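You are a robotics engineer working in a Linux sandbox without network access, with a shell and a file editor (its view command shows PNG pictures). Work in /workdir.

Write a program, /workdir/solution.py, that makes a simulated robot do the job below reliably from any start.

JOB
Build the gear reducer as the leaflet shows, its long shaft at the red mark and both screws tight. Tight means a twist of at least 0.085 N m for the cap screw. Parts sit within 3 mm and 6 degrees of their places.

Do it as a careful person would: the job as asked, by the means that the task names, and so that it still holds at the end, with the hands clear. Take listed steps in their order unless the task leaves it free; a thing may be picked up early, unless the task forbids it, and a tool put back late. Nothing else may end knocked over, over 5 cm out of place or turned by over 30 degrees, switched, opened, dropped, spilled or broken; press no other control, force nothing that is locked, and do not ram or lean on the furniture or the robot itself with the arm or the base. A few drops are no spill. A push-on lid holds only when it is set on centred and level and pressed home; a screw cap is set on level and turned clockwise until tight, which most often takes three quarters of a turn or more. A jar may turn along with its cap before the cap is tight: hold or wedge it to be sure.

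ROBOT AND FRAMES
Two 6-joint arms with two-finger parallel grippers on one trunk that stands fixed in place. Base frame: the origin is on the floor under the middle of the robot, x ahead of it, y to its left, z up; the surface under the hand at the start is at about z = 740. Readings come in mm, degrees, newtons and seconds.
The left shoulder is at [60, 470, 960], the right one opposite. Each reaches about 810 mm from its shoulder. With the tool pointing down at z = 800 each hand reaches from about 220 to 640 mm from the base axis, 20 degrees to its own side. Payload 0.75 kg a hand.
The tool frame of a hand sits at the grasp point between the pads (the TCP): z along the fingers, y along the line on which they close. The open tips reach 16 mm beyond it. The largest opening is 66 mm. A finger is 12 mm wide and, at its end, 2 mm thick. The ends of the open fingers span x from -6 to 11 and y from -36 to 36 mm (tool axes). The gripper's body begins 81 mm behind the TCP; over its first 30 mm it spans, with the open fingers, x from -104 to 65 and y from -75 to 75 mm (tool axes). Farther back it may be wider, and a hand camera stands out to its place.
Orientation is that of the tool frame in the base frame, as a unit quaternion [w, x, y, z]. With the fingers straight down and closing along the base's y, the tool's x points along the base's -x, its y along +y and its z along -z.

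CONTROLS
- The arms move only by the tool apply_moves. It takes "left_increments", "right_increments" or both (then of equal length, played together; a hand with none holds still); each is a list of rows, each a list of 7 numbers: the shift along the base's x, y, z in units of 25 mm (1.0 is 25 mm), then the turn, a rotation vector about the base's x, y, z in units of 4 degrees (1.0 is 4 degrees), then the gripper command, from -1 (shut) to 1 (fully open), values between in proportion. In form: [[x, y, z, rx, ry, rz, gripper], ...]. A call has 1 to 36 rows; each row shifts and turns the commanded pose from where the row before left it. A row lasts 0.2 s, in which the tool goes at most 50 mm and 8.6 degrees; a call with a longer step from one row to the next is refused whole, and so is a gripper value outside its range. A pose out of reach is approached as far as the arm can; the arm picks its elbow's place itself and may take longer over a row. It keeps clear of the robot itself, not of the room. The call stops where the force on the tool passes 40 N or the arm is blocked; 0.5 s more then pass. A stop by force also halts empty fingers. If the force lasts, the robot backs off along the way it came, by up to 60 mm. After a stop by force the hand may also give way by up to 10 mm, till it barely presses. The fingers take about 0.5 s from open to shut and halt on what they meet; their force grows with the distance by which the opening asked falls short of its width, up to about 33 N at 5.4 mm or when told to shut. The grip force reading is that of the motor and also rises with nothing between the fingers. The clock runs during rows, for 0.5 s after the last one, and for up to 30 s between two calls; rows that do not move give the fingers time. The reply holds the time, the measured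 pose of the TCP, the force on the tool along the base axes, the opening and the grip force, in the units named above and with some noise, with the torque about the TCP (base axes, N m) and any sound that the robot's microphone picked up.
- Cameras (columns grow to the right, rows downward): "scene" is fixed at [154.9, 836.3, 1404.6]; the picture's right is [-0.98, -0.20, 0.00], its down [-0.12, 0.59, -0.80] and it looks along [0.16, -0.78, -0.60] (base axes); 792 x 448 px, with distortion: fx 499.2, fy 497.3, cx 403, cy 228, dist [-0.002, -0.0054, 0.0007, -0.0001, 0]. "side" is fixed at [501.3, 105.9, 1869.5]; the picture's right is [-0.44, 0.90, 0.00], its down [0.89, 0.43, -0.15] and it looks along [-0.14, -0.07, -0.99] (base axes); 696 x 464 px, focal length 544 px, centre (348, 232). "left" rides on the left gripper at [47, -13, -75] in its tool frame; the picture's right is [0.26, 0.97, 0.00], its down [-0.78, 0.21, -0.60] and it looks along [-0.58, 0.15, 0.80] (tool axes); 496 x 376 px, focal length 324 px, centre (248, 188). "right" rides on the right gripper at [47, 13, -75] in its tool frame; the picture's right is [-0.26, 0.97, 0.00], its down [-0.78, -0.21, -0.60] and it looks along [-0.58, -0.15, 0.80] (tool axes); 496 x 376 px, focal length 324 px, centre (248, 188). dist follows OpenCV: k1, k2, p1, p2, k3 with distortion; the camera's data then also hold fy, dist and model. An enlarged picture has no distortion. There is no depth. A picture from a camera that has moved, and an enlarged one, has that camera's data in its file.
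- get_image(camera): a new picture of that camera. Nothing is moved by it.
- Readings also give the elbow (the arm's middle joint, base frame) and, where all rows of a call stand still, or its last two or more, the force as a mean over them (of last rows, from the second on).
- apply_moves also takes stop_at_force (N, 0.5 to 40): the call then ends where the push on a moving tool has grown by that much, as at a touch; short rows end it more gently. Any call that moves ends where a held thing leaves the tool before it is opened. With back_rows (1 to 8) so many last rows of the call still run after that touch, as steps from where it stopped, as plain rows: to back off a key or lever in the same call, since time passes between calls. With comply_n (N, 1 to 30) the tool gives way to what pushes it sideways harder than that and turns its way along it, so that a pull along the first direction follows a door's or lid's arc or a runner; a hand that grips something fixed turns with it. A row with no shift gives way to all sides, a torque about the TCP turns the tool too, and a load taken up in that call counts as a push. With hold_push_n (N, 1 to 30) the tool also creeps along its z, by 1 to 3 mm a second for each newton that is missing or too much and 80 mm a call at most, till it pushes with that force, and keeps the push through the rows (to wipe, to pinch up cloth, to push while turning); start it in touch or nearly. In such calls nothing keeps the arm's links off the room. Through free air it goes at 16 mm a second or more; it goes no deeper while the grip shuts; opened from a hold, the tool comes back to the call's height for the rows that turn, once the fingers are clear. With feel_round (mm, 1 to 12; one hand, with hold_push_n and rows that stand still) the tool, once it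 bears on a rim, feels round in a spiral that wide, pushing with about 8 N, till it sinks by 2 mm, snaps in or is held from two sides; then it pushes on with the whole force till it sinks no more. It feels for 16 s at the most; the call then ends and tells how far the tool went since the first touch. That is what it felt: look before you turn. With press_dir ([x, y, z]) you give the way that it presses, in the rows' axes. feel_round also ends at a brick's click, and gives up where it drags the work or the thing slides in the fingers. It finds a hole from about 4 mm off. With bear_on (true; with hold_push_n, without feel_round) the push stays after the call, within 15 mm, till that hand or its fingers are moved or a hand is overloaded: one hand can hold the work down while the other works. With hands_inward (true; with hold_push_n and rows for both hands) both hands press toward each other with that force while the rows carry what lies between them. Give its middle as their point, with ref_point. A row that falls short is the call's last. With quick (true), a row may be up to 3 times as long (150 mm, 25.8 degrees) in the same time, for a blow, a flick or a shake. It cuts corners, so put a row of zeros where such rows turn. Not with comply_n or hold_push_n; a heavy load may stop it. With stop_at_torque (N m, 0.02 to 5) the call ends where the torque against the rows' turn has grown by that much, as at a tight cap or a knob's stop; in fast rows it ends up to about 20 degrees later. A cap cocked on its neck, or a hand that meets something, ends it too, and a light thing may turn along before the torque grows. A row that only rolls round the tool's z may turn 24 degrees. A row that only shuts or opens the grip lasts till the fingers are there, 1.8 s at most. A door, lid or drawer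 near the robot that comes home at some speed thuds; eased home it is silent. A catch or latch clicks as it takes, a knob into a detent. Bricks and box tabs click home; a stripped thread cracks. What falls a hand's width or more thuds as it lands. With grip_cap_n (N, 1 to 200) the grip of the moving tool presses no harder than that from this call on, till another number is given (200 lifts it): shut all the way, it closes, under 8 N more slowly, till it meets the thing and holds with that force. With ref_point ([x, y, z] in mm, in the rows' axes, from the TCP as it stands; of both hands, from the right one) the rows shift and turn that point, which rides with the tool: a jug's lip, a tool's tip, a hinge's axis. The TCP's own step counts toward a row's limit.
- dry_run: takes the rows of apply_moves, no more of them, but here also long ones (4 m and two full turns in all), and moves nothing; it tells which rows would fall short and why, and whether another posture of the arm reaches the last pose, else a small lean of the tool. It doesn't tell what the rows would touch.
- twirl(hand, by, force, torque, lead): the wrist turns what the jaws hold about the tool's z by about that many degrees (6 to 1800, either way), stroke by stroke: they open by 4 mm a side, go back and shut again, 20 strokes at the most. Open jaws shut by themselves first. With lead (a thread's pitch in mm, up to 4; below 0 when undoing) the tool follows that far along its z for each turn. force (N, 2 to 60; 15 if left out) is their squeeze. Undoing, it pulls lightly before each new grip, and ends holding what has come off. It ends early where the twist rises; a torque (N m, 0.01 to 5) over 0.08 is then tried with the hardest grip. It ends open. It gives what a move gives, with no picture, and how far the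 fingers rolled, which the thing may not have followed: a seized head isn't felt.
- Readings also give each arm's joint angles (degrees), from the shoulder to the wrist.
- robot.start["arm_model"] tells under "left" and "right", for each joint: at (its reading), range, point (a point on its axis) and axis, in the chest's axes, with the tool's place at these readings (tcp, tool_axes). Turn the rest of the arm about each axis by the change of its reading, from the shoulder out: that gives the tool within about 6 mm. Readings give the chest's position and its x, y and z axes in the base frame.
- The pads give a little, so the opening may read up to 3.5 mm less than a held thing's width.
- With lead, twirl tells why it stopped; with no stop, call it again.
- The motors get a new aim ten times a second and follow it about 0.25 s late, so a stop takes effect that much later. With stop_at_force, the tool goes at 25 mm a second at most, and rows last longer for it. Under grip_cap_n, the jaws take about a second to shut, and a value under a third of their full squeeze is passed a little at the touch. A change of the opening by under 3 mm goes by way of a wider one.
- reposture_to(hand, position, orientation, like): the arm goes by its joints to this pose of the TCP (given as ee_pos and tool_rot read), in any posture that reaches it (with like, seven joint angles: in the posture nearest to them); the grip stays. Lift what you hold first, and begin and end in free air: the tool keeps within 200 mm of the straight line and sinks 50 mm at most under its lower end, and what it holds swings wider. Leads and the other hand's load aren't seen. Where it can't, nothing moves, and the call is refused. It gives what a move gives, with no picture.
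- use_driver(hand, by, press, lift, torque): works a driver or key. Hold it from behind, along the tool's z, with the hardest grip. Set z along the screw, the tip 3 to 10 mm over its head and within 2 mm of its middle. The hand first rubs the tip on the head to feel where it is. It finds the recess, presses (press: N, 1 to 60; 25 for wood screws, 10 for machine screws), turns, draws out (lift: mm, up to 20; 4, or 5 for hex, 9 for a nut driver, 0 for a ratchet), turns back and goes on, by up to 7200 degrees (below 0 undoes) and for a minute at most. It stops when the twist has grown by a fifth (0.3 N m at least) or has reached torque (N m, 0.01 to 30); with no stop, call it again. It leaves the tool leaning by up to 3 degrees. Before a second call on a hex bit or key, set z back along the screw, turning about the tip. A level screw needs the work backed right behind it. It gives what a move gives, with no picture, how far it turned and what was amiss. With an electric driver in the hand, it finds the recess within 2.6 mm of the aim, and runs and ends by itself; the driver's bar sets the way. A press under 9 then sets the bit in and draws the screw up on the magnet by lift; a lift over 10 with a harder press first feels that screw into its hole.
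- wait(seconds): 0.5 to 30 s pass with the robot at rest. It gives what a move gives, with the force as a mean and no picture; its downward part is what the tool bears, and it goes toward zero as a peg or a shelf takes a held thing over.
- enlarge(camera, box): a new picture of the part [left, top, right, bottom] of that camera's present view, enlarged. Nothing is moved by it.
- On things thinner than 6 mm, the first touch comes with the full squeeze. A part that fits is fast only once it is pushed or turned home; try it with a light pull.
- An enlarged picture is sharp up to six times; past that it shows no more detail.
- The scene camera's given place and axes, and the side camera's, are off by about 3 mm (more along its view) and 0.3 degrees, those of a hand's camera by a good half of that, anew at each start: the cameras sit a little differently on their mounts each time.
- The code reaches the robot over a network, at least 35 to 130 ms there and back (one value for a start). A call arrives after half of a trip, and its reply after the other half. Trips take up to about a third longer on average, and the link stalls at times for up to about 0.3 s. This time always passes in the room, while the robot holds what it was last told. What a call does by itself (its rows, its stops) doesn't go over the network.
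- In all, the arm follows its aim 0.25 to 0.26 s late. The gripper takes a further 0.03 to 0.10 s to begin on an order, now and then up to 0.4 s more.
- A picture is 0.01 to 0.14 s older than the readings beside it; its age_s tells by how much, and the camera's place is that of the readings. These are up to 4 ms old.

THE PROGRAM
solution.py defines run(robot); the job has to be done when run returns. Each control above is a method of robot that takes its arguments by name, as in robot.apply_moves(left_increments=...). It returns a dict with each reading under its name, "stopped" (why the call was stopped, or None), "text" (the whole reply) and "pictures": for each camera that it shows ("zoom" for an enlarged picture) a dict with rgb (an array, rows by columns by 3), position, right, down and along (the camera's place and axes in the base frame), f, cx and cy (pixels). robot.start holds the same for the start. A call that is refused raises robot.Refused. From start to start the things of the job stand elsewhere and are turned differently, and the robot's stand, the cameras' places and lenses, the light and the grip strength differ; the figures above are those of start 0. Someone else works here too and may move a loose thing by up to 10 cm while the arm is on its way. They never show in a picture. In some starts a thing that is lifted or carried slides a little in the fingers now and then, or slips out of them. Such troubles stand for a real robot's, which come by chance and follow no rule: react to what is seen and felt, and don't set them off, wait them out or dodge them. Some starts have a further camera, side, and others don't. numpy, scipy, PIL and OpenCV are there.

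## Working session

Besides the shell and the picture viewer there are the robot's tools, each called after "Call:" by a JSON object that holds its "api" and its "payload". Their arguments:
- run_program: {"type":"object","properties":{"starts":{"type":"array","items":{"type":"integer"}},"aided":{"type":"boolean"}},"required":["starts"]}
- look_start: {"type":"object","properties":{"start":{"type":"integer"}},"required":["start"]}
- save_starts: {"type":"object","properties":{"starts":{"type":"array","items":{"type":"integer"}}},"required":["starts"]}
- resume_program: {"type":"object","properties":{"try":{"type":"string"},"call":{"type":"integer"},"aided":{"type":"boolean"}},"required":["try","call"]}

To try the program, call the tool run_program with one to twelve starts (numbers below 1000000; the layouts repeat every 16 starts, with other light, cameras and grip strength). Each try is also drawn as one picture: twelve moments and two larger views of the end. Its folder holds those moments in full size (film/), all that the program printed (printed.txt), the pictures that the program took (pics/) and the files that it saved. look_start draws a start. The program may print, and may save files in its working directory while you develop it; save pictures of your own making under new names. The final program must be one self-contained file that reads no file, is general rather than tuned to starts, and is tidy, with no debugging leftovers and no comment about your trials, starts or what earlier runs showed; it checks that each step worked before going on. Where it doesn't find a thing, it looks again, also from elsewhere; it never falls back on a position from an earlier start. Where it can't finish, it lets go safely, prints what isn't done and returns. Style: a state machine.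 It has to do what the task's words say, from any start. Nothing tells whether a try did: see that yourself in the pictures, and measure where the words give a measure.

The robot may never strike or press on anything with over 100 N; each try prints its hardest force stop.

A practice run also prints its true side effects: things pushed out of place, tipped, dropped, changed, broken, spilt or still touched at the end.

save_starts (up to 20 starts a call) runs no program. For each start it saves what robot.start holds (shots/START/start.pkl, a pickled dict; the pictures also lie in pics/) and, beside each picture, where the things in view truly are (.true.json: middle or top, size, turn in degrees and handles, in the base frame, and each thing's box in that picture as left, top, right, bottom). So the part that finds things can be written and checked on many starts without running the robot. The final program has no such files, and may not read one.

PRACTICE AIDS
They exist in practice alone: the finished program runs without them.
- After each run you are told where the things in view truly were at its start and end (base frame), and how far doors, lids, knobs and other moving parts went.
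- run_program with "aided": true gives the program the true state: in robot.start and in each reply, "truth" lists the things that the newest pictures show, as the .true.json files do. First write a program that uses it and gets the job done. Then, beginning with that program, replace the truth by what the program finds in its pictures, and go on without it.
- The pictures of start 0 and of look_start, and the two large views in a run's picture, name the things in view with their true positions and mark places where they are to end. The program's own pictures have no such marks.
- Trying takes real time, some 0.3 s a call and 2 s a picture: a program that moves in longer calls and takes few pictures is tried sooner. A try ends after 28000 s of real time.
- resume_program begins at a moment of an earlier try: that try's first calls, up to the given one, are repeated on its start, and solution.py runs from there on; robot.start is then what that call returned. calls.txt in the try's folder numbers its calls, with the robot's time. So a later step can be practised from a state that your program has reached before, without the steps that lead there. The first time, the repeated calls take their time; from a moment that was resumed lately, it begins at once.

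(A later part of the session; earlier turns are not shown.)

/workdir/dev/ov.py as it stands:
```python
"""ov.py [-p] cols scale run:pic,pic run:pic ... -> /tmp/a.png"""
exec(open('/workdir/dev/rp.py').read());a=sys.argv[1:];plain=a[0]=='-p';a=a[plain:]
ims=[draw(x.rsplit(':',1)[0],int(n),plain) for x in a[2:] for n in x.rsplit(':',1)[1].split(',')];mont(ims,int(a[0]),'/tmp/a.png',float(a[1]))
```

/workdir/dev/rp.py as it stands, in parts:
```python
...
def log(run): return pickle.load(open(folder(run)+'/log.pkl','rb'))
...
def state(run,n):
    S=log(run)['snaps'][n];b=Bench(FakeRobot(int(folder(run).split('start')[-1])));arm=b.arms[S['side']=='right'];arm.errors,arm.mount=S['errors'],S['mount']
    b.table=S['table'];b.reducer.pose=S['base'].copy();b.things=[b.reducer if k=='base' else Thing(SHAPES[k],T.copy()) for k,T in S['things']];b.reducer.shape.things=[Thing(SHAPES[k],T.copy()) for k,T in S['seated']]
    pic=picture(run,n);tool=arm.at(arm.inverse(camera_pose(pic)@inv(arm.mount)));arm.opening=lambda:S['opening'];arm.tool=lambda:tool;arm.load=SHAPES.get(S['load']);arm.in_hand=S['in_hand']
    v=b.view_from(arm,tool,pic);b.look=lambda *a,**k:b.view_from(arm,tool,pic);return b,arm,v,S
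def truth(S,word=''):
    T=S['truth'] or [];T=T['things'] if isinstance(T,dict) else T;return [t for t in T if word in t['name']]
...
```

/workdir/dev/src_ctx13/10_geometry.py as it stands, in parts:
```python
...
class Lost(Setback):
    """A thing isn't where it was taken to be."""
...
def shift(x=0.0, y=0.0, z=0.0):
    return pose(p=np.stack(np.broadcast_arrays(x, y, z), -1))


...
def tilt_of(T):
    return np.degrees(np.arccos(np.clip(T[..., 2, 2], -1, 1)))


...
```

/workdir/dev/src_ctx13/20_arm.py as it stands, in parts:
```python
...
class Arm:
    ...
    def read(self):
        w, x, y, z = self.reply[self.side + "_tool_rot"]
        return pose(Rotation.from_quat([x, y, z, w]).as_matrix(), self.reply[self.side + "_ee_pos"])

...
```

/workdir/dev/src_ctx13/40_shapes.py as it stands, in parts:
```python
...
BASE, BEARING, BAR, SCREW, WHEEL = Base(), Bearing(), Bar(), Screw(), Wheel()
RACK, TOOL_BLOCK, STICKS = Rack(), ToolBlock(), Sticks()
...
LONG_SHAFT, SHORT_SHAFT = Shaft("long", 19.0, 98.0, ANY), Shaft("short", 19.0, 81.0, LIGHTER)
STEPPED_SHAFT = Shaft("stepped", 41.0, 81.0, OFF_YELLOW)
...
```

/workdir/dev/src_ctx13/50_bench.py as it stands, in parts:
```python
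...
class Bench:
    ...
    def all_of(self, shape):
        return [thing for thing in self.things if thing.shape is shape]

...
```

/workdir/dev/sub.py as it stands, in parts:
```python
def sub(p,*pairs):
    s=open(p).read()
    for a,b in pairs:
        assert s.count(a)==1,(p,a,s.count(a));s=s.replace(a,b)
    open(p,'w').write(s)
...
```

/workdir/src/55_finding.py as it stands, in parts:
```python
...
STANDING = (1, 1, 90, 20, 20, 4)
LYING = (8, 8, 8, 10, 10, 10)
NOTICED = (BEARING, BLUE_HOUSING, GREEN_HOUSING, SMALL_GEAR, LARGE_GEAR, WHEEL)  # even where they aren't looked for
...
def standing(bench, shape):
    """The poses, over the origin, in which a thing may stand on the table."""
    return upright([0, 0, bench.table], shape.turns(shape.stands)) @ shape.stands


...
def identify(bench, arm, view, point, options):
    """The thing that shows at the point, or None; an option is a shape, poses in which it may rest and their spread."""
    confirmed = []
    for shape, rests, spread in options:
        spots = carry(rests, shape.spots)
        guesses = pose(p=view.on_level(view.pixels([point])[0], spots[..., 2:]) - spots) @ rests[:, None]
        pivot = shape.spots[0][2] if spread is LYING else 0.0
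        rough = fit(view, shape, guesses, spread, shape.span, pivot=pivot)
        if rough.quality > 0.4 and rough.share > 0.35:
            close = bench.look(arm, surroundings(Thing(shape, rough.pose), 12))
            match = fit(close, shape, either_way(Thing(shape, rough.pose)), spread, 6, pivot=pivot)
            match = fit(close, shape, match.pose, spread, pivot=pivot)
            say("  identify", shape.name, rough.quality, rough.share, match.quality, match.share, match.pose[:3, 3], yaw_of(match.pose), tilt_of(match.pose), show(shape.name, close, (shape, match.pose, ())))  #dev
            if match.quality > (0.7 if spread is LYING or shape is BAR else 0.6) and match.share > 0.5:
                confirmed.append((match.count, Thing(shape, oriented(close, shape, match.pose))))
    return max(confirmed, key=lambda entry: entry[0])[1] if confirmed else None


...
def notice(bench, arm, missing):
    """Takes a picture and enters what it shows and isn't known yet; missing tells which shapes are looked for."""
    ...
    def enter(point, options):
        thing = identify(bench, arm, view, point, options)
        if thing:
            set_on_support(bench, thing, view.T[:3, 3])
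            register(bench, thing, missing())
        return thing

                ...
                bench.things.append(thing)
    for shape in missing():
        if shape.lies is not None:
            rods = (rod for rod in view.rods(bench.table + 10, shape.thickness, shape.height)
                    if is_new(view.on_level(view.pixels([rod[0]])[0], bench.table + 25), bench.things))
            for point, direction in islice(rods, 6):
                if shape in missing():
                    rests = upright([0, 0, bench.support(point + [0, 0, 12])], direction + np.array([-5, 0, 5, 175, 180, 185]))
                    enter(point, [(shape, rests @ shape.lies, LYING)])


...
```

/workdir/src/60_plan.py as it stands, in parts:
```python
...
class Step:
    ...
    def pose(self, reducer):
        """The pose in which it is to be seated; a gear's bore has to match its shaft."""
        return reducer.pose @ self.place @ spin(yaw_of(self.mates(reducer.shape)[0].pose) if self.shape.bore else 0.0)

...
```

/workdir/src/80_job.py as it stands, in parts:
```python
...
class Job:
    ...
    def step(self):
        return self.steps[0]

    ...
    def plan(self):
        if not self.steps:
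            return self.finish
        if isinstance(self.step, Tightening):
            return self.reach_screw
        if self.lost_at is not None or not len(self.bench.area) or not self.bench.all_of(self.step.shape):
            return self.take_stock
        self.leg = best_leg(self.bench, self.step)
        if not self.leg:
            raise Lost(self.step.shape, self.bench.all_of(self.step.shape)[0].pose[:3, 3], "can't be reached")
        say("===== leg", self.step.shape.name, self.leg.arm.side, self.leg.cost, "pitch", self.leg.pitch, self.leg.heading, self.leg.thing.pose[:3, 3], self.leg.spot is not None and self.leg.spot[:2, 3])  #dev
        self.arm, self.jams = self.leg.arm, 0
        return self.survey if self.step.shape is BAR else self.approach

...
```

```bash
cd /workdir; grep -n "DROP\|!!!!\|=====\|stock\|inspect" runs/025_start217/log.txt | cut -c1-190 | sed -n '8,62p'; echo; sed -n 168,229p runs/025_start210/log.txt | grep -v "touch\|dip" | cut -c1-200
```

```text
53:  stock []
55:===== leg green housing left 4.08 pitch 5.0 310.0 [269.4 167.7 739.2] [350. 0.]
57:  inspect green housing 0.88 104 [-0.1 -0.1 -0.1 -0.6 -0. 0.9] 2.74 [p88] [([272.0, 165.0, 750.0], 3.0, 0)]
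71:  inspect green housing 0.86 99 [-0.1 -0.2 -0.1 -0.5 0.1 1.7] -10.2 [p110] [([353.0, -2.0, 750.0], -10.0, 0)]
73:===== leg green housing right 0.82 pitch 5.0 70.0 [350. 0.2 739.2] False
75:  inspect green housing 0.91 106 [-0. -0. -0.1 -0.6 0.7 0. ] -10.26 [p113] [([353.0, -2.0, 750.0], -10.0, 0)]
96:===== leg bearing left 4.07 pitch 5.0 330.0 [407.2 302.1 739.2] [350. 0.]
98:  inspect bearing 0.97 105 [-0. -0. -0. -0.6 -0.4 1.4] -0.0 [p142] [([410.0, 299.0, 746.0], -70.0, 0)]
112:  inspect bearing 0.68 73 [-0. -0. 0. -0.7 0.8 1. ] -29.77 [p163] [([353.0, -4.0, 746.0], -100.0, 0)]
114:===== leg bearing right 0.43 pitch 5.0 90.0 [349.8 -0.9 739.2] False
116:  inspect bearing 0.92 99 [0. 0. 0. 0.2 -0.8 0.6] -29.77 [p166] [([353.0, -4.0, 746.0], -100.0, 0)]
132:!!!! Jam('the bearing has swivelled in the fingers')
150:===== leg short shaft left 4.53 pitch 15.0 0.0 [501.9 67.9 745.2] [375. -50.]
152:  inspect short shaft 0.89 65 [-0. 0.2 1.9 -6.6 3.8 3.1] -51.91 [p210] [([506.0, 71.0, 786.0], -83.0, 0)]
156:DROP short [491.1 38.8 807.2]
157:!!!! Slip('the short shaft slipped from the fingers')
160:-- take_stock l short shaft t 332.0 call 222
162:  inspect short shaft 0.12 11 [-1.8 0.8 -18.8 -4.4 1.9 -1.2] -72.59 [p228] []
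169:  inspect short shaft 0.0 0 [0. 0. 0. -0. 0. 0.] -53.77 [p237] []
175:  stock []
177:!!!! Lost("the short shaft can't be reached")
180:-- take_stock l short shaft t 352.4 call 242
181:  stock []
183:!!!! Lost("the short shaft can't be reached")
186:-- take_stock l short shaft t 356.5 call 243
187:  stock []
189:!!!! Lost("the short shaft can't be reached")
192:-- take_stock l short shaft t 360.3 call 244
193:  stock []
195:!!!! Lost("the short shaft can't be reached")
198:-- take_stock l short shaft t 364.3 call 245
199:  stock []
201:!!!! Lost("the short shaft can't be reached")
204:-- take_stock l short shaft t 368.4 call 246
205:  stock []
207:!!!! Lost("the short shaft can't be reached")
211:===== leg large gear right 2.89 pitch -10.0 0.0 [273.9 -368.2 739.2] False
213:  inspect large gear 0.83 98 [0.1 0.1 0. 0.7 0.1 -0.7] 23.63 [p250] [([277.0, -370.0, 751.0], -66.0, 0)]
217:DROP large [299.4 -336.3 802.5]
218:!!!! Slip('the large gear slipped from the fingers')
221:-- take_stock r large gear t 394.7 call 261
222:  stock []
224:===== leg large gear right 3.49 pitch -15.0 290.0 [258.2 -563.4 739.2] False
226:  inspect large gear 0.86 112 [0.2 -0. -0. 0.2 -1. -0.3] 32.4 [p264] [([261.0, -565.0, 751.0], -58.0, 0)]
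251:===== leg blue housing right 1.25 pitch 5.0 90.0 [264.5 13.6 739.2] False
253:  inspect blue housing 0.83 96 [-0.1 -0. 0.1 -0.2 0.4 -0.6] -14.93 [p293] [([268.0, 11.0, 751.0], -15.0, 0)]
277:!!!! Setback("the blue housing doesn't sit in its place")
280:===== leg blue housing right 2.8 pitch 10.0 90.0 [486.9 -85.4 753.8] False
282:  inspect blue housing 0.1 10 [-0.8 2.2 -1.3 5.6 6.4 -0.2] -32.45 [p328] [([489.0, -90.0, 768.0], -31.0, 4)]
283:  inspect blue housing 0.5 39 [-0.5 -3.5 -3.2 1.7 -1.4 0.7] -34.43 [p330] [([489.0, -90.0, 768.0], -31.0, 4)]
321:===== leg bearing left 5.38 pitch -5.0 320.0 [269.1 310.4 739.2] [325. 25.]
323:  inspect bearing 0.88 95 [-0. -0. -0. -1. -0.6 1.3] -0.0 [p387] [([272.0, 307.0, 746.0], 7.0, 0)]
327:!!!! Slip('the bearing slipped from the fingers')
330:-- take_stock l bearing t 603.7 call 393
331:  stock []

  identify screw 0.49 0.48 0.32 0.32 [395. -34.1 756.3] 84.59 115.46 [p218]
  identify screw 0.53 0.53 0.35 0.35 [395.6 -49.4 767.4] 90.14 111.47 [p219]
  identify screw 0.51 0.48 0.21 0.23 [480.4 -154.5 730.9] 81.22 81.4 [p220]
  identify screw 0.56 0.61 0.42 0.42 [655.3 -72.3 693.7] -54.35 100.37 [p221]
  identify screw 0.96 0.42 0.83 0.38 [661.8 -47.5 682.1] 89.63 91.08 [p222]
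  inspect screw 0.0 0 [0. 0. -0. 0. 0. 0.] -92.83 [p225] []
  identify screw 0.61 0.61 0.41 0.41 [392.1 -43.5 764.4] 111.47 101.43 [p226]
  identify screw 0.71 0.7 0.38 0.39 [395.1 12.5 774. ] 80.54 114.22 [p227]
  identify screw 0.7 0.7 0.37 0.37 [390.7 -35. 781.6] 99.35 129.17 [p228]
  identify screw 0.66 0.66 0.36 0.36 [397. 17.4 775.3] 75.79 116.14 [p229]
  identify screw 0.56 0.51 0.35 0.35 [226.4 199.8 754.5] -26.55 79.69 [p230]
  identify screw 0.61 0.61 0.5 0.5 [418.1 -78.3 814.5] 176.81 92.28 [p231]
  inspect screw 0.33 16 [1.5 0.1 0. -2.8 -10.5 0.5] -92.83 [p234] []
  identify screw 0.82 0.82 0.72 0.72 [472.8 -137.2 793.8] 12.47 127.08 [p235]
  stock []
-- plan r screw t 330.8 call 234
===== leg screw right 8.01 pitch 10.0 30.0 [509.9 -207.1 743.5] [275. -50.]
-- approach r screw t 330.8 call 234
  inspect screw 0.62 30 [-0. 0. 0. -3.4 -0.8 -0.6] -92.83 [p237] []
-- grasp r screw t 336.8 call 236
  grasp [-0.1 0.1 -0.1 0.1 -0.2 -0.2] 8.7
-- lift_out r screw t 341.1 call 239
-- set_down r screw t 345.6 call 241
  held 0.81 42 [1.7 0.2 -0. -1.4 -0.7 0.6] 8.7 [p244]
  held 0.81 42 [-0. 0.1 -0. 0.1 0. -0.1] 8.7 [p247]
  stood [0.3 -0.4 0.3 2.3 1.6 0.4]
  inspect screw 0.88 61 [-0. -0.1 -0. -0.1 0.3 -0.3] 30.27 [p259] []
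-- plan r screw t 375.4 call 258
===== leg screw left 0.29 pitch 5.0 260.0 [275.9 -47.4 739.5] False
-- approach l screw t 375.4 call 258
  inspect screw 0.79 54 [-0.1 -0.1 0. -0. 0.6 -0.1] 30.27 [p262] []
-- grasp l screw t 386.2 call 261
  grasp [-0.2 0.2 0. -0. -0.3 -0.4] 8.7
-- lift_out l screw t 391.7 call 265
-- present l screw t 395.5 call 267
  held 0.72 33 [-1.2 -0.1 0. -0.4 0.9 3.3] 8.7 [p270]
  base 0.79 142 [-0. -0.1 -0.1 0.1 0.7 -1.6] [p271]
   part bridge bar 0.86 50 [-0.6 0. 102.7] -179.82 was [-1. 0.3] -179.89 [p272]
-- line_up l screw t 399.9 call 271
  held 0.68 32 [-0.1 0. -0. 0. 0.1 0.1] 8.7 [p274]
  base 0.83 78 [0.1 -0. 0.2 -0. -0.4 0.5] [p275]
   part bridge bar 0.96 54 [-0.7 0.2 102. ] 179.98 was [-0.6 0. ] -179.82 [p276]
-- insert l screw t 402.4 call 275
  held 0.63 19 [5.5 0.7 0. 0. -0.5 -0.8] 8.7 [p281]
  held 0.56 15 [0.1 -0.3 0. -0. 0. 0.1] 8.7 [p283]
   down [-0.1 -0.1 -0. -1. -0.1 4.3] [0. -0.5 1. ]
   down [-0.1 -0.1 -0. -1.1 -0.3 3. ] [-8. 6.6 9.6]
  held 0.68 17 [-3.4 -8. -0. -0.1 -0.5 0.3] 8.7 [p286]
  inserted [5.7 -6.6 -0.1 3.8 3.4 3.7]
-- release l screw t 417.0 call 285
-- check l screw t 422.8 call 288
  seated 0.82 51 | 0.76 35 [1.2 -0.2 -0. -0.3 0.3 0.1] | 0.74 34 [3.1 -0.8 -0. 0.1 1.7 0.4] [p290] []
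-- plan l screw t 422.8 call 289
```

```bash
cd /workdir; sed -n 160,175p runs/025_start217/log.txt | cut -c1-160; grep -n "DROP stepped" -A22 runs/025_start217/log.txt | cut -c1-160; python3 dev/ov.py 4 1 025:210:235,233 025:217:241,242,243 2>&1 | tail -1
```

```text
-- take_stock l short shaft t 332.0 call 222
  identify short shaft 0.46 0.46 0.26 0.26 [272.6 -109.2 742.1] -96.61 2.38 [p227]
  inspect short shaft 0.12 11 [-1.8 0.8 -18.8 -4.4 1.9 -1.2] -72.59 [p228] []
  identify short shaft 0.68 0.68 0.44 0.44 [531.8 -72.8 738.7] -177.24 99.17 [p229]
  identify short shaft 0.52 0.52 0.54 0.54 [432.6 -226.6 772.6] 170.49 98.19 [p230]
  identify short shaft 0.46 0.43 0.31 0.28 [423.6 -237.4 775.7] 95.1 96.01 [p231]
  identify short shaft 0.67 0.65 0.48 0.48 [467.2 -182.5 726.2] 154.36 98.3 [p232]
  identify short shaft 0.68 0.68 0.51 0.51 [502.7 -124.3 725.3] 132.93 98.21 [p233]
  identify short shaft 0.58 0.58 0.44 0.46 [568.4 6.7 754.4] -175.92 89.52 [p234]
  inspect short shaft 0.0 0 [0. 0. 0. -0. 0. 0.] -53.77 [p237] []
  identify short shaft 0.67 0.62 0.45 0.45 [520.2 -80. 776.4] 178.5 111.74 [p238]
  identify short shaft 0.52 0.53 0.43 0.45 [429.6 -219.7 791.6] 175.9 121.25 [p239]
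  identify short shaft 0.52 0.49 0.29 0.29 [445.3 -111. 752.1] 96.34 92.62 [p240]
  identify short shaft 0.73 0.73 0.58 0.58 [468.9 -182.9 722.2] 145.45 99.32 [p241]
  identify short shaft 0.63 0.63 0.71 0.71 [567. 10. 738.3] -157.02 78.75 [p242]
  stock []
407:DROP stepped [480.3 154.6 809.5]
408-!!!! Slip('the stepped shaft slipped from the fingers')
409--- recover l stepped shaft t 751.7 call 490
410--- plan l stepped shaft t 755.9 call 492
411--- take_stock l stepped shaft t 755.9 call 492
412-  inspect stepped shaft 0.0 0 [0. 0. 0. 0. 0. 0.] -53.77 [p496] []
413-  identify stepped shaft 0.49 0.48 0.3 0.3 [507.3 -69.9 751.6] -107.93 90.75 [p497]
414-  inspect stepped shaft 0.13 12 [-3.8 0. -27.8 -11.7 -11.6 -4.8] -81.56 [p500] []
415-  identify stepped shaft 0.49 0.38 0.31 0.21 [647.3 6.1 759.5] 89.32 119.49 [p501]
416-  identify stepped shaft 0.46 0.46 0.29 0.29 [527.7 188.9 763.7] -173.84 94.81 [p502]
417-  identify large gear 0.67 0.4 0.34 0.22 [387.1 -154. 740.3] -0.27 1.9 [p505]
418-  inspect stepped shaft 0.0 0 [0. 0. 0. 0. 0. 0.] -53.77 [p506] []
419-  identify stepped shaft 0.42 0.44 0.21 0.21 [452.4 -70.9 762.8] 87.1 102.72 [p507]
420-  inspect stepped shaft 0.0 0 [0. 0. 0. 0. 0. 0.] -53.77 [p510] []
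421-  identify stepped shaft 0.45 0.44 0.15 0.13 [490.8 85. 753.4] 126.7 100.5 [p511]
422-  identify stepped shaft 0.65 0.64 0.49 0.48 [467.4 155.9 783.5] 0.45 109.06 [p512]
423-  inspect stepped shaft 0.0 0 [0. 0. 0. 0. 0. 0.] -53.77 [p515] []
424-  identify stepped shaft 0.41 0.43 0.16 0.16 [462.4 111.9 796. ] -35.33 116.95 [p516]
425-  identify stepped shaft 0.45 0.46 0.27 0.27 [247.6 102. 785.6] 51.66 83.2 [p517]
426-  identify stepped shaft 0.49 0.38 0.25 0.21 [544.5 636.4 752.4] -79.44 115.31 [p520]
427-  identify stepped shaft 0.6 0.55 0.32 0.33 [681.5 346.8 789.1] 96.87 92.57 [p523]
428-  identify stepped shaft 0.57 0.55 0.3 0.29 [708.6 485.9 743.9] -87.69 88.55 [p524]
429-  identify stepped shaft 0.48 0.55 0.27 0.27 [704.6 455.7 764.3] -40.17 89.64 [p525]
KeyError: 243
```

```bash
cd /workdir; python3 dev/ov.py 4 1 025:210:235,233 025:217:241,242,236,512,510,1143 2>&1 | tail -1; cat > /tmp/t.py <<'E'
exec(open('/workdir/dev/rp.py').read())
S=log('025:217')['snaps']
for n in (242,510,512): print([(t['name'],t['centre'],t['yaw'],t['tilt'],t['foot_top_z']) for t in truth(S[n],'shaft')]); print([(k,T[:3,3]) for k,T in S[n]['things'] if 'shaft' in k or 'rack' in k])
E
python3 /tmp/t.py
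```

```text
[('long shaft', [498.0, 131.0, 795.0], -83.0, 0, [746.0, 844.0]), ('short shaft', [530.0, -7.0, 755.0], 123.0, 75, [733.0, 776.0]), ('stepped shaft', [490.0, 190.0, 786.0], -83.0, 0, [746.0, 827.0])]
[('rack', array([495.4 , 127.53, 739.24])), ('stepped shaft', array([488.89, 187.17, 745.24])), ('long shaft', array([495.4 , 127.53, 745.24]))]
[('long shaft', [497.0, 131.0, 795.0], -82.0, 0, [746.0, 844.0]), ('short shaft', [530.0, -7.0, 755.0], 122.0, 75, [733.0, 776.0]), ('stepped shaft', [484.0, 152.0, 802.0], -89.0, 0, [762.0, 843.0])]
[('rack', array([495.4 , 127.53, 739.24])), ('long shaft', array([495.4 , 127.53, 745.24])), ('short shaft', array([564.42,   8.36, 743.87]))]
[('long shaft', [497.0, 131.0, 795.0], -82.0, 0, [746.0, 844.0]), ('short shaft', [530.0, -7.0, 755.0], 122.0, 75, [733.0, 776.0]), ('stepped shaft', [484.0, 152.0, 802.0], -89.0, 0, [762.0, 843.0])]
[('rack', array([495.4 , 127.53, 739.24])), ('long shaft', array([495.4 , 127.53, 745.24])), ('short shaft', array([564.42,   8.36, 743.87]))]
```

View /tmp/a.png

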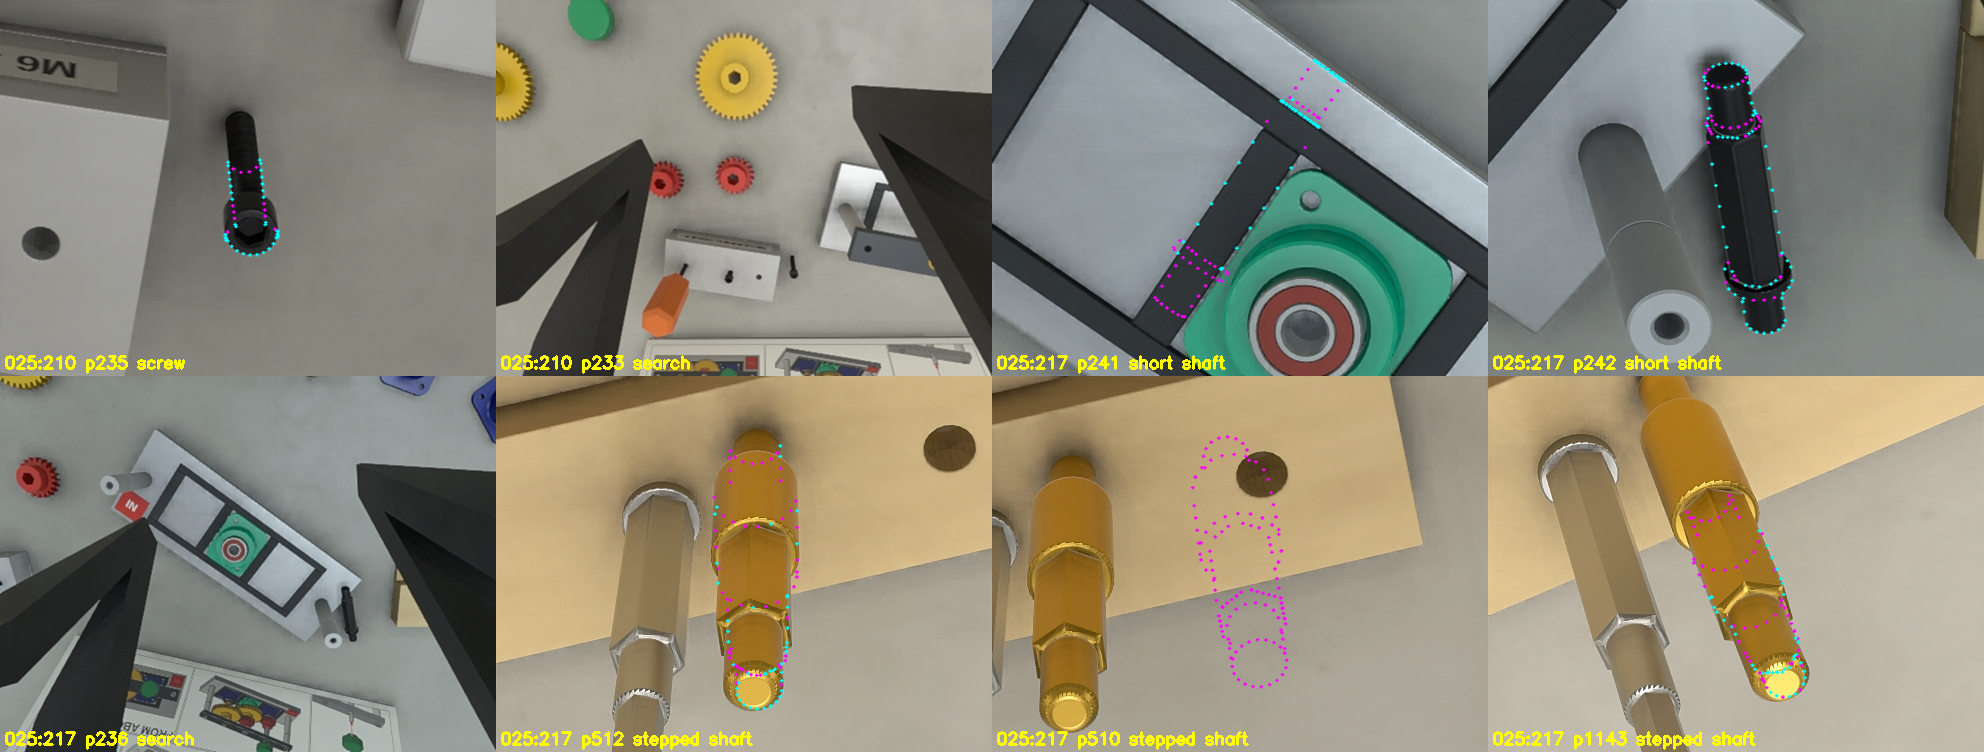

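```bash
cd /workdir; cat > /tmp/e.py <<'E'
exec(open('/workdir/dev/sub.py').read())
sub('src/55_finding.py',
('''                    enter(point, [(shape, rests @ shape.lies, LYING)])
''','''                    stands = shift(z=[0, 12, 22])[:, None] @ standing(bench, shape)[::2]
                    enter(point, [(shape, rests @ shape.lies, LYING), (shape, stands.reshape(-1, 4, 4), STANDING)])
'''))
sub('src/80_job.py',
('''            raise Lost(self.step.shape, self.bench.all_of(self.step.shape)[0].pose[:3, 3], "can't be reached")
''','''            doubtful = self.bench.all_of(self.step.shape)
            self.bench.things = [thing for thing in self.bench.things if thing not in doubtful]
            raise Lost(self.step.shape, doubtful[0].pose[:3, 3], "can't be reached")
'''))
E
python3 /tmp/e.py; cat > /tmp/t.py <<'E'
exec(open('/workdir/dev/rp.py').read())
import time
for run,n,m,shape in (('025:210',233,235,SCREW),('025:217',509,512,STEPPED_SHAFT),('025:217',236,242,SHORT_SHAFT)):
    while n not in log(run)['snaps'] or 'search' not in str(log(run)['snaps'][n].get('shown')): n-=1
    b,arm,v,S=state(run,n);v2=state(run,m)[2];b.area=np.array([[0,0.]]);b.look=lambda arm,points=None:v if points is None else v2
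    b.things=[t for t in b.things if t.shape is not shape or shape is SCREW]
    k=len(b.things);t=time.time();notice(b,arm,lambda:[shape] if len(b.things)==k else []);print(run,n,[(t.shape.name,t.pose[:3,3],tilt_of(t.pose)) for t in b.things[k:]],time.time()-t)
E
python3 /tmp/t.py 2>&1 | cut -c1-170; python3 dev/st.py 025 | cut -c1-700 | head -20
```

```text
  inspect screw 0.33 16 [  1.48   0.19  -0.    -2.91 -10.5    0.46] -92.83  
  identify screw 0.8 0.8 0.74 0.74 [ 472.39 -137.27  794.1 ] 12.43 126.69 
  identify screw 0.89 0.89 0.96 0.96 [ 496.75 -132.02  738.34] 0.0 0.32 
025:210 233 [('screw', array([ 496.12, -132.15,  739.49]), np.float64(0.0))] 1.262012243270874
  inspect stepped shaft 0.0 0 [0. 0. 0. 0. 0. 0.] -53.77  
  identify stepped shaft 0.46 0.45 0.2 0.16 [472.04  91.3  792.31] 117.84 119.15 
  identify stepped shaft 0.48 0.48 0.35 0.32 [465.79 155.49 763.09] -43.12 1.47 
  identify stepped shaft 0.65 0.65 0.48 0.48 [467.71 155.91 782.66] 2.34 108.89 
  identify stepped shaft 0.81 0.81 0.71 0.7 [482.47 154.68 758.84] -3.22 1.25 
025:217 509 [('stepped shaft', array([481.19, 154.82, 761.24]), np.float64(0.0))] 1.972914695739746
  identify small gear 0.42 0.37 0.0 0.0 [ 419.96 -253.55  740.9 ] 0.94 1.22 
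  inspect short shaft 0.0 0 [ 0.  0.  0. -0.  0.  0.] -53.77  
  identify short shaft 0.66 0.61 0.75 0.15 [525.04 -86.09 781.9 ] 177.18 105.76 
  identify short shaft 0.53 0.53 0.0 0.0 [ 433.14 -226.7   773.68] 155.03 102.45 
  identify short shaft 0.52 0.49 0.0 0.0 [ 444.42 -113.19  761.88] 65.65 95.68 
  identify short shaft 0.72 0.72 0.0 0.0 [ 465.01 -180.29  754.34] 146.89 98.93 
  identify short shaft 0.56 0.59 0.0 0.0 [ 420.71 -152.95  738.23] 17.95 1.29 
  identify short shaft 0.65 0.65 0.67 0.67 [567.08   9.97 738.3 ] -159.17 78.77 
  identify short shaft 0.46 0.45 0.34 0.34 [510.92 -12.1  750.2 ] 15.1 5.51 
  identify short shaft 0.63 0.59 0.0 0.0 [ 493.17 -130.22  768.81] 146.63 99.4 
  identify short shaft 0.63 0.59 0.0 0.0 [ 438.62 -131.62  762.37] -13.6 1.42 
025:217 236 [] 2.103675127029419
192 t=1478  blho:c1(-0) grho:c1(0) blho:c1(0) be:d1(4) be:d4(5) be:d1(5) losh:d1(2) shsh:d1(4) stsh:d1(1) smge:d3s1(2) lage:d12(8) smge:d2(1) lage:d3(-0) brba:d3(1)~ sc:d2(1) <has swivelled > sc:d8(1)
   T@1047.........!
   T@1212........!!~ <isnt where it > hawh:d2s2(2)
193 t=1705  blho:c1(0)~ grho:c1(-0) blho:c1(-1) be:d3(4) be:d1(0) be:d1(6)~ losh:d2(2) shsh:d1(1) stsh:d1(-2) smge:d3(2) lage:d4(0)~ smge:d2(2)~ lage:d4(1) brba:d14(7) sc:d3(7)~ sc:d5(6)
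   T@1162...................!!...
   T@1421..................! <met something >
   T@1637! hawh:d2s2(2)
195 t=1658  blho:c1(-0)~ grho:c1(0)~ blho:c1(-0) <isnt where it > be:d4(4) be:d5(4)~ be:d1(4) losh:d1(3) <has moved>++++ shsh:d2(3)~ stsh:d1(3)~ smge:d3(-1) <cant be seated>~ lage:d3(0) smge:d2(2) lage:d3(2) brba:d2(1)~ sc:d3(5) sc:d2(1)
   T@1186.................!..
   T@1419.......!!~ hawh:d2s3(1)
196 t=2010  blho:c1(-0) <isnt where it > grho:c1(1) blho:c1(1) be:d1(5) be:d1(2) be:d1(4) losh:d1(-0) shsh:d1(-0) stsh:d1(0)~ smge:d3(1)~ lage:d3(2)~ smge:d6(-0) lage:d4(-1) <slipped from t> brba:d3(0)~ sc:d3(5) <met something > <cant be seated>~ <has swivelled > <cant be seated>~ <isnt where it >~ sc:d19(1)
   T@1294.........!!
   T@1463....................................!!.!!!!!.!~ <has swivelled > hawh:d3s4(2)
197 t=2338  blho:c1(0)~ grho:c1(1) blho:c1(0) be:d1(4) be:d1(3)~ be:d1(3) losh:d1(1) shsh:d1(1) stsh:d1(2) <isnt where it >~ smge:d5s3(1) lage:d4(-0)~ smge:d2(1) lage:d3(-1) brba:d13(32) <hangs 32 mm ab> brba:d12(32) <hangs 32 mm ab> brba:d15(14) <hangs 14 mm ab> brba:d12(32) <hangs 32 mm ab> <cant be seated>~ brba:d5(2)~ sc:d2(2) sc:d3(0)
   T@1558........!!
   T@1710.. <the screws hea>
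   T@1751...................!........!! <met something >
   T@2083..! <met something >
   T@2120.!!..!!~ <has swivelled > hawh:d3s5(2)
199 t=2140  blho:c1(0)~ <isnt where it > grho:c1(0) blho:c1(-0) be:d3(4)~ be:d2(1)~ be:d5(8) <hangs 8 mm abo> be:d12(9) <hangs 9 mm abo> be:d1(7)~ losh:d1(2)~ shsh:d1(-1)~ stsh:d1(2) smge:d3s1(1) lage:d3(2) smge:d2(0) lage:d5s4(1) brba:d4(0) sc:d14(19) <hangs 19 mm ab> sc:d6(2) sc:d4(2)
```

```bash
cd /workdir; python3 - <<'E'
exec(open('/workdir/dev/sub.py').read())
sub('src/55_finding.py',("if match.quality > (0.7 if spread is LYING or shape is BAR else 0.6) and match.share > 0.5:",
"if match.quality > (0.6 if shape in NOTICED + (BASE, RACK, TOOL_BLOCK) and spread is not LYING else 0.7) and match.share > 0.5:"))
E
n=$(grep -n "hangs 8 mm" runs/025_start199/log.txt | head -1 | cut -d: -f1); sed -n "$((n-19)),$((n+48))p" runs/025_start199/log.txt | grep -v "^--\|TEXT" | cut -c1-175
```

```text
  grasp [0.2 -0.1 0.1 -0. -1. -0.5] 24.8
  held 0.85 87 [0.9 0.1 0. 0. -1.3 0.3] 24.8 [p314]
  base 0.8 119 [-0.1 0. 0. -0.1 -0.1 -1. ] [p315]
   part blue housing 0.88 81 [60.3 -0. 37.7] 89.99 was [60.3 -0.1] 90.0 [p316]
  held 0.8 82 [0.2 -0.1 -0. -0. 0.1 -0.1] 24.8 [p318]
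  base 0.57 102 [0.1 0.4 -0.2 -0.1 0.3 0.5] [p319]
   part blue housing 0.65 43 [59.7 -0.3 38.2] 90.54 was [60.3 -0. ] 90.0 [p320]
   dip 0 8.85 [0. 0.] [-0.3 0.1 -0.1 -0.6 -0.9 11.5] [0.5 -0.3 0. 0.7 1.9 9.2] [-0.9 -0.5 4.7]
   dip 1 8.85 [0.7 -0.5] [0. -0.2 0.1 1.5 -0.3 12.3] [0.7 -0.4 0. 1.6 1.7 9. ] [-4.8 -3.1 6.3]
  held 0.7 71 [3.7 0.5 0. 0. -0. 0.1] 24.7 [p330]
   dip 2 8.85 [-0.1 -1. ] [-0.1 0. 0.1 -0.3 -1. 12.8] [0.4 -0.3 0.1 0.9 0.3 8.7] [-6.6 -6.8 7.9]
   dip 3 8.85 [-0.1 0.4] [-0.2 -0. -0. -0.2 -0.4 10. ] [0.3 -0.2 -0.3 1.1 1. 8.2] [-4.8 -4.2 5.6]
   dip 4 8.85 [-1.3 -0.2] [-0.2 0.2 0.1 -2.1 -0.8 11.4] [0.2 -0.1 0.1 -1.5 -0.2 7.1] [-3.6 -3.4 6.3]
  held 0.67 68 [7.5 0.6 0. -0.1 -0.4 0.9] 24.7 [p339]
  inserted [5.5 -5.5 0.1 -0.9 0.4 8. ]
!!!! Jam('the bearing hangs 8 mm above its place')
  held 0.87 89 [1.1 -0.8 -0. 0. 0. 0.1] 24.7 [p343]
  base 0.78 202 [0.4 -0.1 0.6 1.1 2.7 -0.2] [p344]
   part blue housing 1.0 94 [60.1 0.2 37.1] 89.64 was [59.8 -0.2] 90.0 [p345]
  held 0.86 88 [-0.4 0.1 -0. -0. -0. 0.1] 24.7 [p347]
  base 0.76 112 [0.2 0. 0. -0.3 -0. 0.8] [p348]
   part blue housing 0.61 36 [60.7 0.8 37.6] 89.13 was [60.1 0.2] 90.0 [p349]
   dip 0 8.85 [0. 0.] [-0.3 0.3 -0. -1.6 -1.5 9.1] [0.6 -0.7 0.1 3.3 3. 8.9] [1.7 0.8 5. ]
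   dip 1 8.85 [-0.7 -0.3] [-0.1 -0.1 -0. -0.5 0.2 10.2] [0.5 -0.4 -0. 0.9 1. 8.7] [0.5 -0.3 9.2]
  held 0.8 82 [1.8 -0. 0. -0. 0.1 0.1] 24.9 [p359]
   dip 2 8.85 [-0.7 -0.9] [0. -0. 0. -0.5 -1. 9.9] [0.4 -0.5 0.1 0.8 0.2 8.6] [-0.3 -0.2 8.4]
   dip 3 8.85 [-1.4 -0.3] [0. -0. 0. -1.5 0.1 9.8] [0.3 -0.5 0.2 0.2 1.3 8.7] [-3.5 -2.9 7.5]
   dip 4 8.85 [0.5 -0.6] [0.1 0.2 0. 0.5 -0. 10.1] [0.4 -0.6 0.2 2.4 0.7 8.2] [-0.2 -0.1 9.4]
  held 0.75 76 [1.5 -1.1 -0. 0. 0. 0.3] 24.9 [p369]
   dip 5 8.85 [-1.4 -1.2] [0.1 -0. -0. -0.7 -2.1 11.5] [0.3 -0.3 -0. 1.1 0.1 8.7] [-4.2 -4.4 5. ]
   dip 6 8.85 [-1.7 -0.8] [0.2 -0.4 -0. -0.5 -1.2 10.6] [0.5 -0.5 -0.1 1.2 1. 8.7] [-2.4 -2.6 5.8]
   dip 7 8.85 [-2. -0.8] [0.2 -0.1 0.1 -0.5 -0.6 12.8] [0.5 -0.7 0. 0.9 0.6 8.6] [-5.5 -6.1 8.3]
  held 0.76 78 [1.3 0.2 0. -0. 0. 0.1] 24.9 [p379]
   dip 8 8.85 [-2.5 -0.8] [-0. 0.3 -0.1 -1.8 -1.3 9. ] [0.3 -0.7 0.1 -0.3 0.7 8.7] [1. 2. 4.2]
   dip 9 8.85 [-1. 0.9] [-0. -0.1 0.2 0.4 1.5 15.1] [0.6 -0.5 0.4 1.8 4.3 8.9] [1.5 1.9 12.9]
   dip 10 8.85 [-1.3 0.6] [-0.2 0.2 -0. -1.4 1. 9.6] [0.6 -0.5 0.2 1.2 3.3 9.7] [4.8 5.6 -0.5]
  held 0.75 77 [0.8 0.2 -0. 0. 0. 0.1] 24.9 [p389]
   dip 11 8.85 [-0.7 0.2] [0.1 0.1 -0.1 1. 0.5 9.9] [0.3 -0.4 0.1 1.5 1.9 9.1] [5.4 6.4 2.3]
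  held 0.75 76 [-0. -0.1 0. -0. -0. 0. ] 24.9 [p392]
  inserted [0.4 -0.4 0.1 1.5 1.9 9.1]
!!!! Jam('the bearing hangs 9 mm above its place')
  held 0.87 89 [-0.8 0.2 0. -0. -0.1 0.3] 24.9 [p397]
  base 0.73 344 [-0.1 0.1 -0.5 -2.5 -0.6 -0.6] [p398]
   part blue housing 0.88 60 [60.1 0.3 37.7] 90.06 was [60.2 0.2] 90.0 [p399]
  held 0.85 87 [0.2 -0.3 -0. 0. 0. 0. ] 24.9 [p401]
  base 0.73 380 [0.2 0.1 0.1 -0.7 0.1 -0.1] [p402]
   part blue housing 0.99 67 [60.1 0.3 38.2] 89.87 was [60.1 0.3] 90.0 [p403]
   dip 0 8.85 [0. 0.] [-0.1 -0.1 -0. 0.1 -1. 11.1] [0.1 -0.2 -0.1 1.7 1.3 7. ] [-1.7 -1.3 1.8]
  held 0.86 88 [-0.3 0.4 -0. -0. -0. -0.1] 24.9 [p409]
  inserted [0.5 -0.5 -0.1 1.7 1.4 7. ]
  seated 0.8 174 | 0.9 97 [0.1 -0.2 -0. 0.1 -0.7 1.4] | 0.89 96 [-0.7 -0.5 -0. 0.2 -0.9 1.6] [p413] [([507.0, -71.0, 774.0], -80.0, 0)]
===== leg long shaft left 3.26 pitch 0.0 0.0 [436.7 175.8 745.5] [250. 0.]
```

```bash
cd /workdir; grep -n "leg short shaft\|inspect short" runs/025_start195/log.txt | cut -c1-170; python3 dev/st.py 025 | cut -c1-600 | sed -n 21,34p; n=$(grep -n "wheel has swiv" runs/025_start196/log.txt | head -1 | cut -d: -f1); sed -n "$((n-12)),$((n+1))p" runs/025_start196/log.txt | grep -v "^--\|TEXT" | cut -c1-175
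```

```text
276:===== leg short shaft left 3.85 pitch 30.0 60.0 [551.3 183.2 744.8] False
278:  inspect short shaft 0.61 37 [7.9 0.5 -34.6 2.2 10.9 1.4] -95.95 [p372] [([547.0, 188.0, 786.0], -90.0, 0)]
281:===== leg short shaft left 4.25 pitch 30.0 0.0 [562. 186.5 746.2] False
283:  inspect short shaft 0.63 39 [-0.6 -10.9 -34.2 15.4 -6.8 1.4] -130.78 [p374] [([547.0, 188.0, 786.0], -90.0, 0)]
286:===== leg short shaft left 4.52 pitch 30.0 180.0 [553.5 171.9 746. ] False
288:  inspect short shaft 0.7 45 [-4.3 -5.2 -50.5 1.1 -8.3 2.3] 178.25 [p376] [([547.0, 188.0, 786.0], -90.0, 0)]
291:===== leg short shaft left 3.6 pitch 30.0 180.0 [546.5 176.7 747.3] False
293:  inspect short shaft 0.33 19 [-5.5 3.9 10. 1.2 -6.6 -0.1] -171.7 [p378] [([547.0, 188.0, 786.0], -90.0, 0)]
294:  inspect short shaft 0.66 44 [-0.6 8.5 -8.6 -14.3 5.1 -6.4] 170.07 [p380] [([547.0, 188.0, 786.0], -90.0, 0)]
297:===== leg short shaft left 4.74 pitch 25.0 120.0 [560.2 170.5 740.6] False
299:  inspect short shaft 0.72 42 [2.3 0.2 -0.3 3.1 -0.2 7.1] 169.67 [p382] [([547.0, 188.0, 786.0], -90.0, 0)]
302:===== leg short shaft left 4.96 pitch 25.0 120.0 [556.6 172. 747.3] False
304:  inspect short shaft 0.69 40 [-0. -0. 0.8 -0.1 0.1 -0. ] 170.46 [p384] [([547.0, 188.0, 786.0], -90.0, 0)]
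   T@1450........!!
   T@1598....................!! <the screws hea>
   T@1840..!!! <the screws hea>
   T@1904..!!...!!..!!!!. hawh:d1s2(0)
203 t=1584 ~ blho:c1(0)~ grho:c1(0)~ blho:c1(-0) be:d4(6) be:d2(1)~ be:d1(4) losh:d2(1) shsh:d2(2)~ stsh:d1(4) smge:d3(1) lage:d12(10) smge:d2(0) lage:d3(0) brba:d3(2) sc:d7(2) sc:d2(3)
   T@1235.......!!!
   T@1386........!! hawh:d1s1(2)
206 t=1769 ~ blho:c1(-0) grho:c1(0) blho:c1(-0)~ be:d2(7) <doesnt sit in > be:d6(2) be:d1(3) be:d4(3)~ losh:d1(3) shsh:d2(-0) stsh:d1(1) <met something > smge:d3(2) lage:d3s1(1) smge:d2(-1)~ <slipped from t> lage:d8s1(2) brba:d3(0) sc:d10(3)~ sc:d3(2)
   T@1359 <the screws hea>
   T@1383..!......!!
   T@1542.......!! hawh:d5s6(1)
207 t=1798 ~ blho:c1(-0)~ grho:c1(0)~ blho:c1(-0) be:d1(6) be:d2(1)~ be:d1(5) losh:d2(2)~ shsh:d5(2)~ stsh:d5(2) smge:d3s1(0) lage:d8s1(3) smge:d2(-0) lage:d3(-0) brba:d5(1)~ <has swivelled > sc:d11(12) sc:d2(7)
   T@1336................!!
   T@1536.......!!~ <has moved> hawh:d4s5(1)
  base 0.8 169 [-0.1 -0.4 -2. 1. 5.7 -0.2] [p1291]
   part long shaft 0.81 42 [-58.1 0.1 121.8] 100.98 was [-59.9 -0.3] 93.45 [p1292]
  held 0.67 32 [0.5 -0.3 0. 0. 0.2 0.2] 41.1 [p1294]
  base 0.64 14 [-0. 0. 0.9 0.2 -0.7 0.7] [p1295]
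   dip 0 12.0 [0. 0.] [0.5 0.3 -0.3 -0.1 0.3 13.8] [-0.2 -0.5 0.2 0.6 0.1 13.6] [4. -3.4 4.9]
   swung 35.0 [-0.3 -0.1 -0.4 0.6 1.1 12.9] [-5.3 5.1 4. ]
   swung -70.0 [-0.3 0. 0.2 0.1 -1.2 12.6] [1.1 -1.5 9.5]
   dip 1 12.0 [-0. 0.] [0.1 0.2 -0.3 -1.6 -0.6 15.5] [-0.4 -0.4 -0.2 0.4 -2. 12.1] [0.8 -1.2 7.6]
   swung 75.0 [-0.4 -0.4 -0. 2.7 1.9 12.6] [-3.6 4.1 2.7]
  held 0.64 29 [15.6 -5.6 -0. -0.1 0.1 0.1] 40.9 [p1308]
!!!! Jam('the hand wheel has swivelled in the fingers')
```

```bash
cd /workdir; sed -n 304,316p runs/025_start195/log.txt | cut -c1-170; grep -n "rack" runs/025_start195/log.txt | cut -c1-170;  grep -n "inspect long\|inspect stepped" runs/025_start195/log.txt | cut -c1-170; python3 dev/ov.py 4 1 025:195:372,374,376,378,380,382,384 2>&1 | tail -1; grep -n "class Shaft" -A26 src/40_shapes.py
```

```text
  inspect short shaft 0.69 40 [-0. -0. 0.8 -0.1 0.1 -0. ] 170.46 [p384] [([547.0, 188.0, 786.0], -90.0, 0)]
-- grasp l short shaft t 585.0 call 383
  grasp [-0.4 0.1 -0.4 0.2 0.9 -0.1] 10.9
-- lift_out l short shaft t 590.6 call 387
-- present l short shaft t 594.7 call 389
  held 0.57 33 [-12.3 -9.4 0. 1.2 -2.8 0.8] 10.9 [p392]
  base 0.68 289 [0.1 -0.1 -0.2 -0.1 0.2 0.1] [p393]
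   part bearing 0.7 69 [-0.2 -1.1 41.3] 139.93 was [-0.1 -0.3] 139.93 [p394]
-- line_up l short shaft t 598.2 call 393
  held 0.69 41 [2.1 2.2 0.8 1.2 -1.2 0.1] 10.9 [p396]
  base 0.0 0 [0. 0. -0. 0. -0. -0.1] [p397]
   part bearing 0.0 0 [-0.1 -0.3 40.4] 139.93 was [-0.1 -0.3] 139.93 [p398]
-- insert l short shaft t 602.2 call 397
28:  identify rack 0.75 0.75 0.76 0.76 [555. 241.5 735.2] -91.26 2.12 [p49]
255:  inspect long shaft 0.54 44 [0.1 0.3 4. -1.1 -1.6 0.1] -57.23 [p346] [([548.0, 247.0, 795.0], -90.0, 0)]
328:  inspect stepped shaft 0.66 70 [0.2 0.1 6.6 -1.1 -0.7 0.6] -54.66 [p414] [([547.0, 307.0, 786.0], -91.0, 0)]
344:  inspect stepped shaft 0.67 76 [-0. 0.1 7.7 0.3 -0.4 0.3] -102.23 [p440] [([422.0, 27.0, 780.0], -137.0, 0)]
348:  inspect stepped shaft 0.71 71 [-0. -0.3 -2.1 0.7 -0.7 1.2] -104.32 [p443] [([422.0, 27.0, 780.0], -137.0, 0)]
88:class Shaft(Shape):
89-    """A round foot, a collar, a hexagon and a round end; the long one has a thinner hexagon on top of that."""
90-    period, grain, radius, width, pinch, grips = 60.0, 0.8, 8.0, 11.6, 53.0, 60
91-    paint, patch, spots, span = "odd", (300, 2200), [(0, 0, 42)], 18.0
92-    lies, thickness, mouths, leeway = lying(92, 8.6), 11.5, [(0, 0, 80)], 2.5
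93-
94-    def __init__(self, name, collar, height, change):
95-        self.name, self.collar, self.height, self.change = name + " shaft", collar, height, change
96-        self.end = 80.5 if height > 81 else 78.6  # of the round part, below its chamfer
97-        self.solids = [cylinder(4.8, 2.4, 16), cylinder(8, 16.4, collar), prism(hexagon(11.6), collar, 65), cylinder(4.8, 65, self.end)]
98-        if height > 81:
99-            self.solids.append(prism(hexagon(7.2), self.end, height - 2.2))
100-
101-    def edges(self, eye):
102-        change, collar, top = self.change, self.collar, self.height - 2.2
103-        edges = [near_side(eye, circle(4.8, 2.4, change, 16)), flanks(eye, 4.8, 2.4, 16, change, 3),
104-                 cylinder_outline(eye, 8, 16.4, collar - 0.4, change, 20),
105-                 near_side(eye, contour(eye, hexagon(11.6), collar, collar, ANY, 2.5)),
106-                 hexagon_flanks(eye, 11.6, collar, 65, change, 6), contour(eye, hexagon(11.6), 65, 65, ANY, 1.5),
107-                 near_side(eye, circle(4.8, 67, ANY, 16)), flanks(eye, 4.8, 67, self.end, change, 3), circle(4.8, self.end, ANY, 20)]
108-        if collar > 20:
109-            edges += [flanks(eye, 8, 16.4, collar, change, 4), near_side(eye, circle(8, collar - 0.4, ANY, 20))]
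110-        if top > 81:
111-            edges += [hexagon_flanks(eye, 7.2, 81, top, change, 4), contour(eye, hexagon(7.2), top, top, ANY, 1.5),
112-                      near_side(eye, contour(eye, hexagon(7.2), 81, 81, ANY, 1.5))]
113-        return np.vstack(edges)
114-
```

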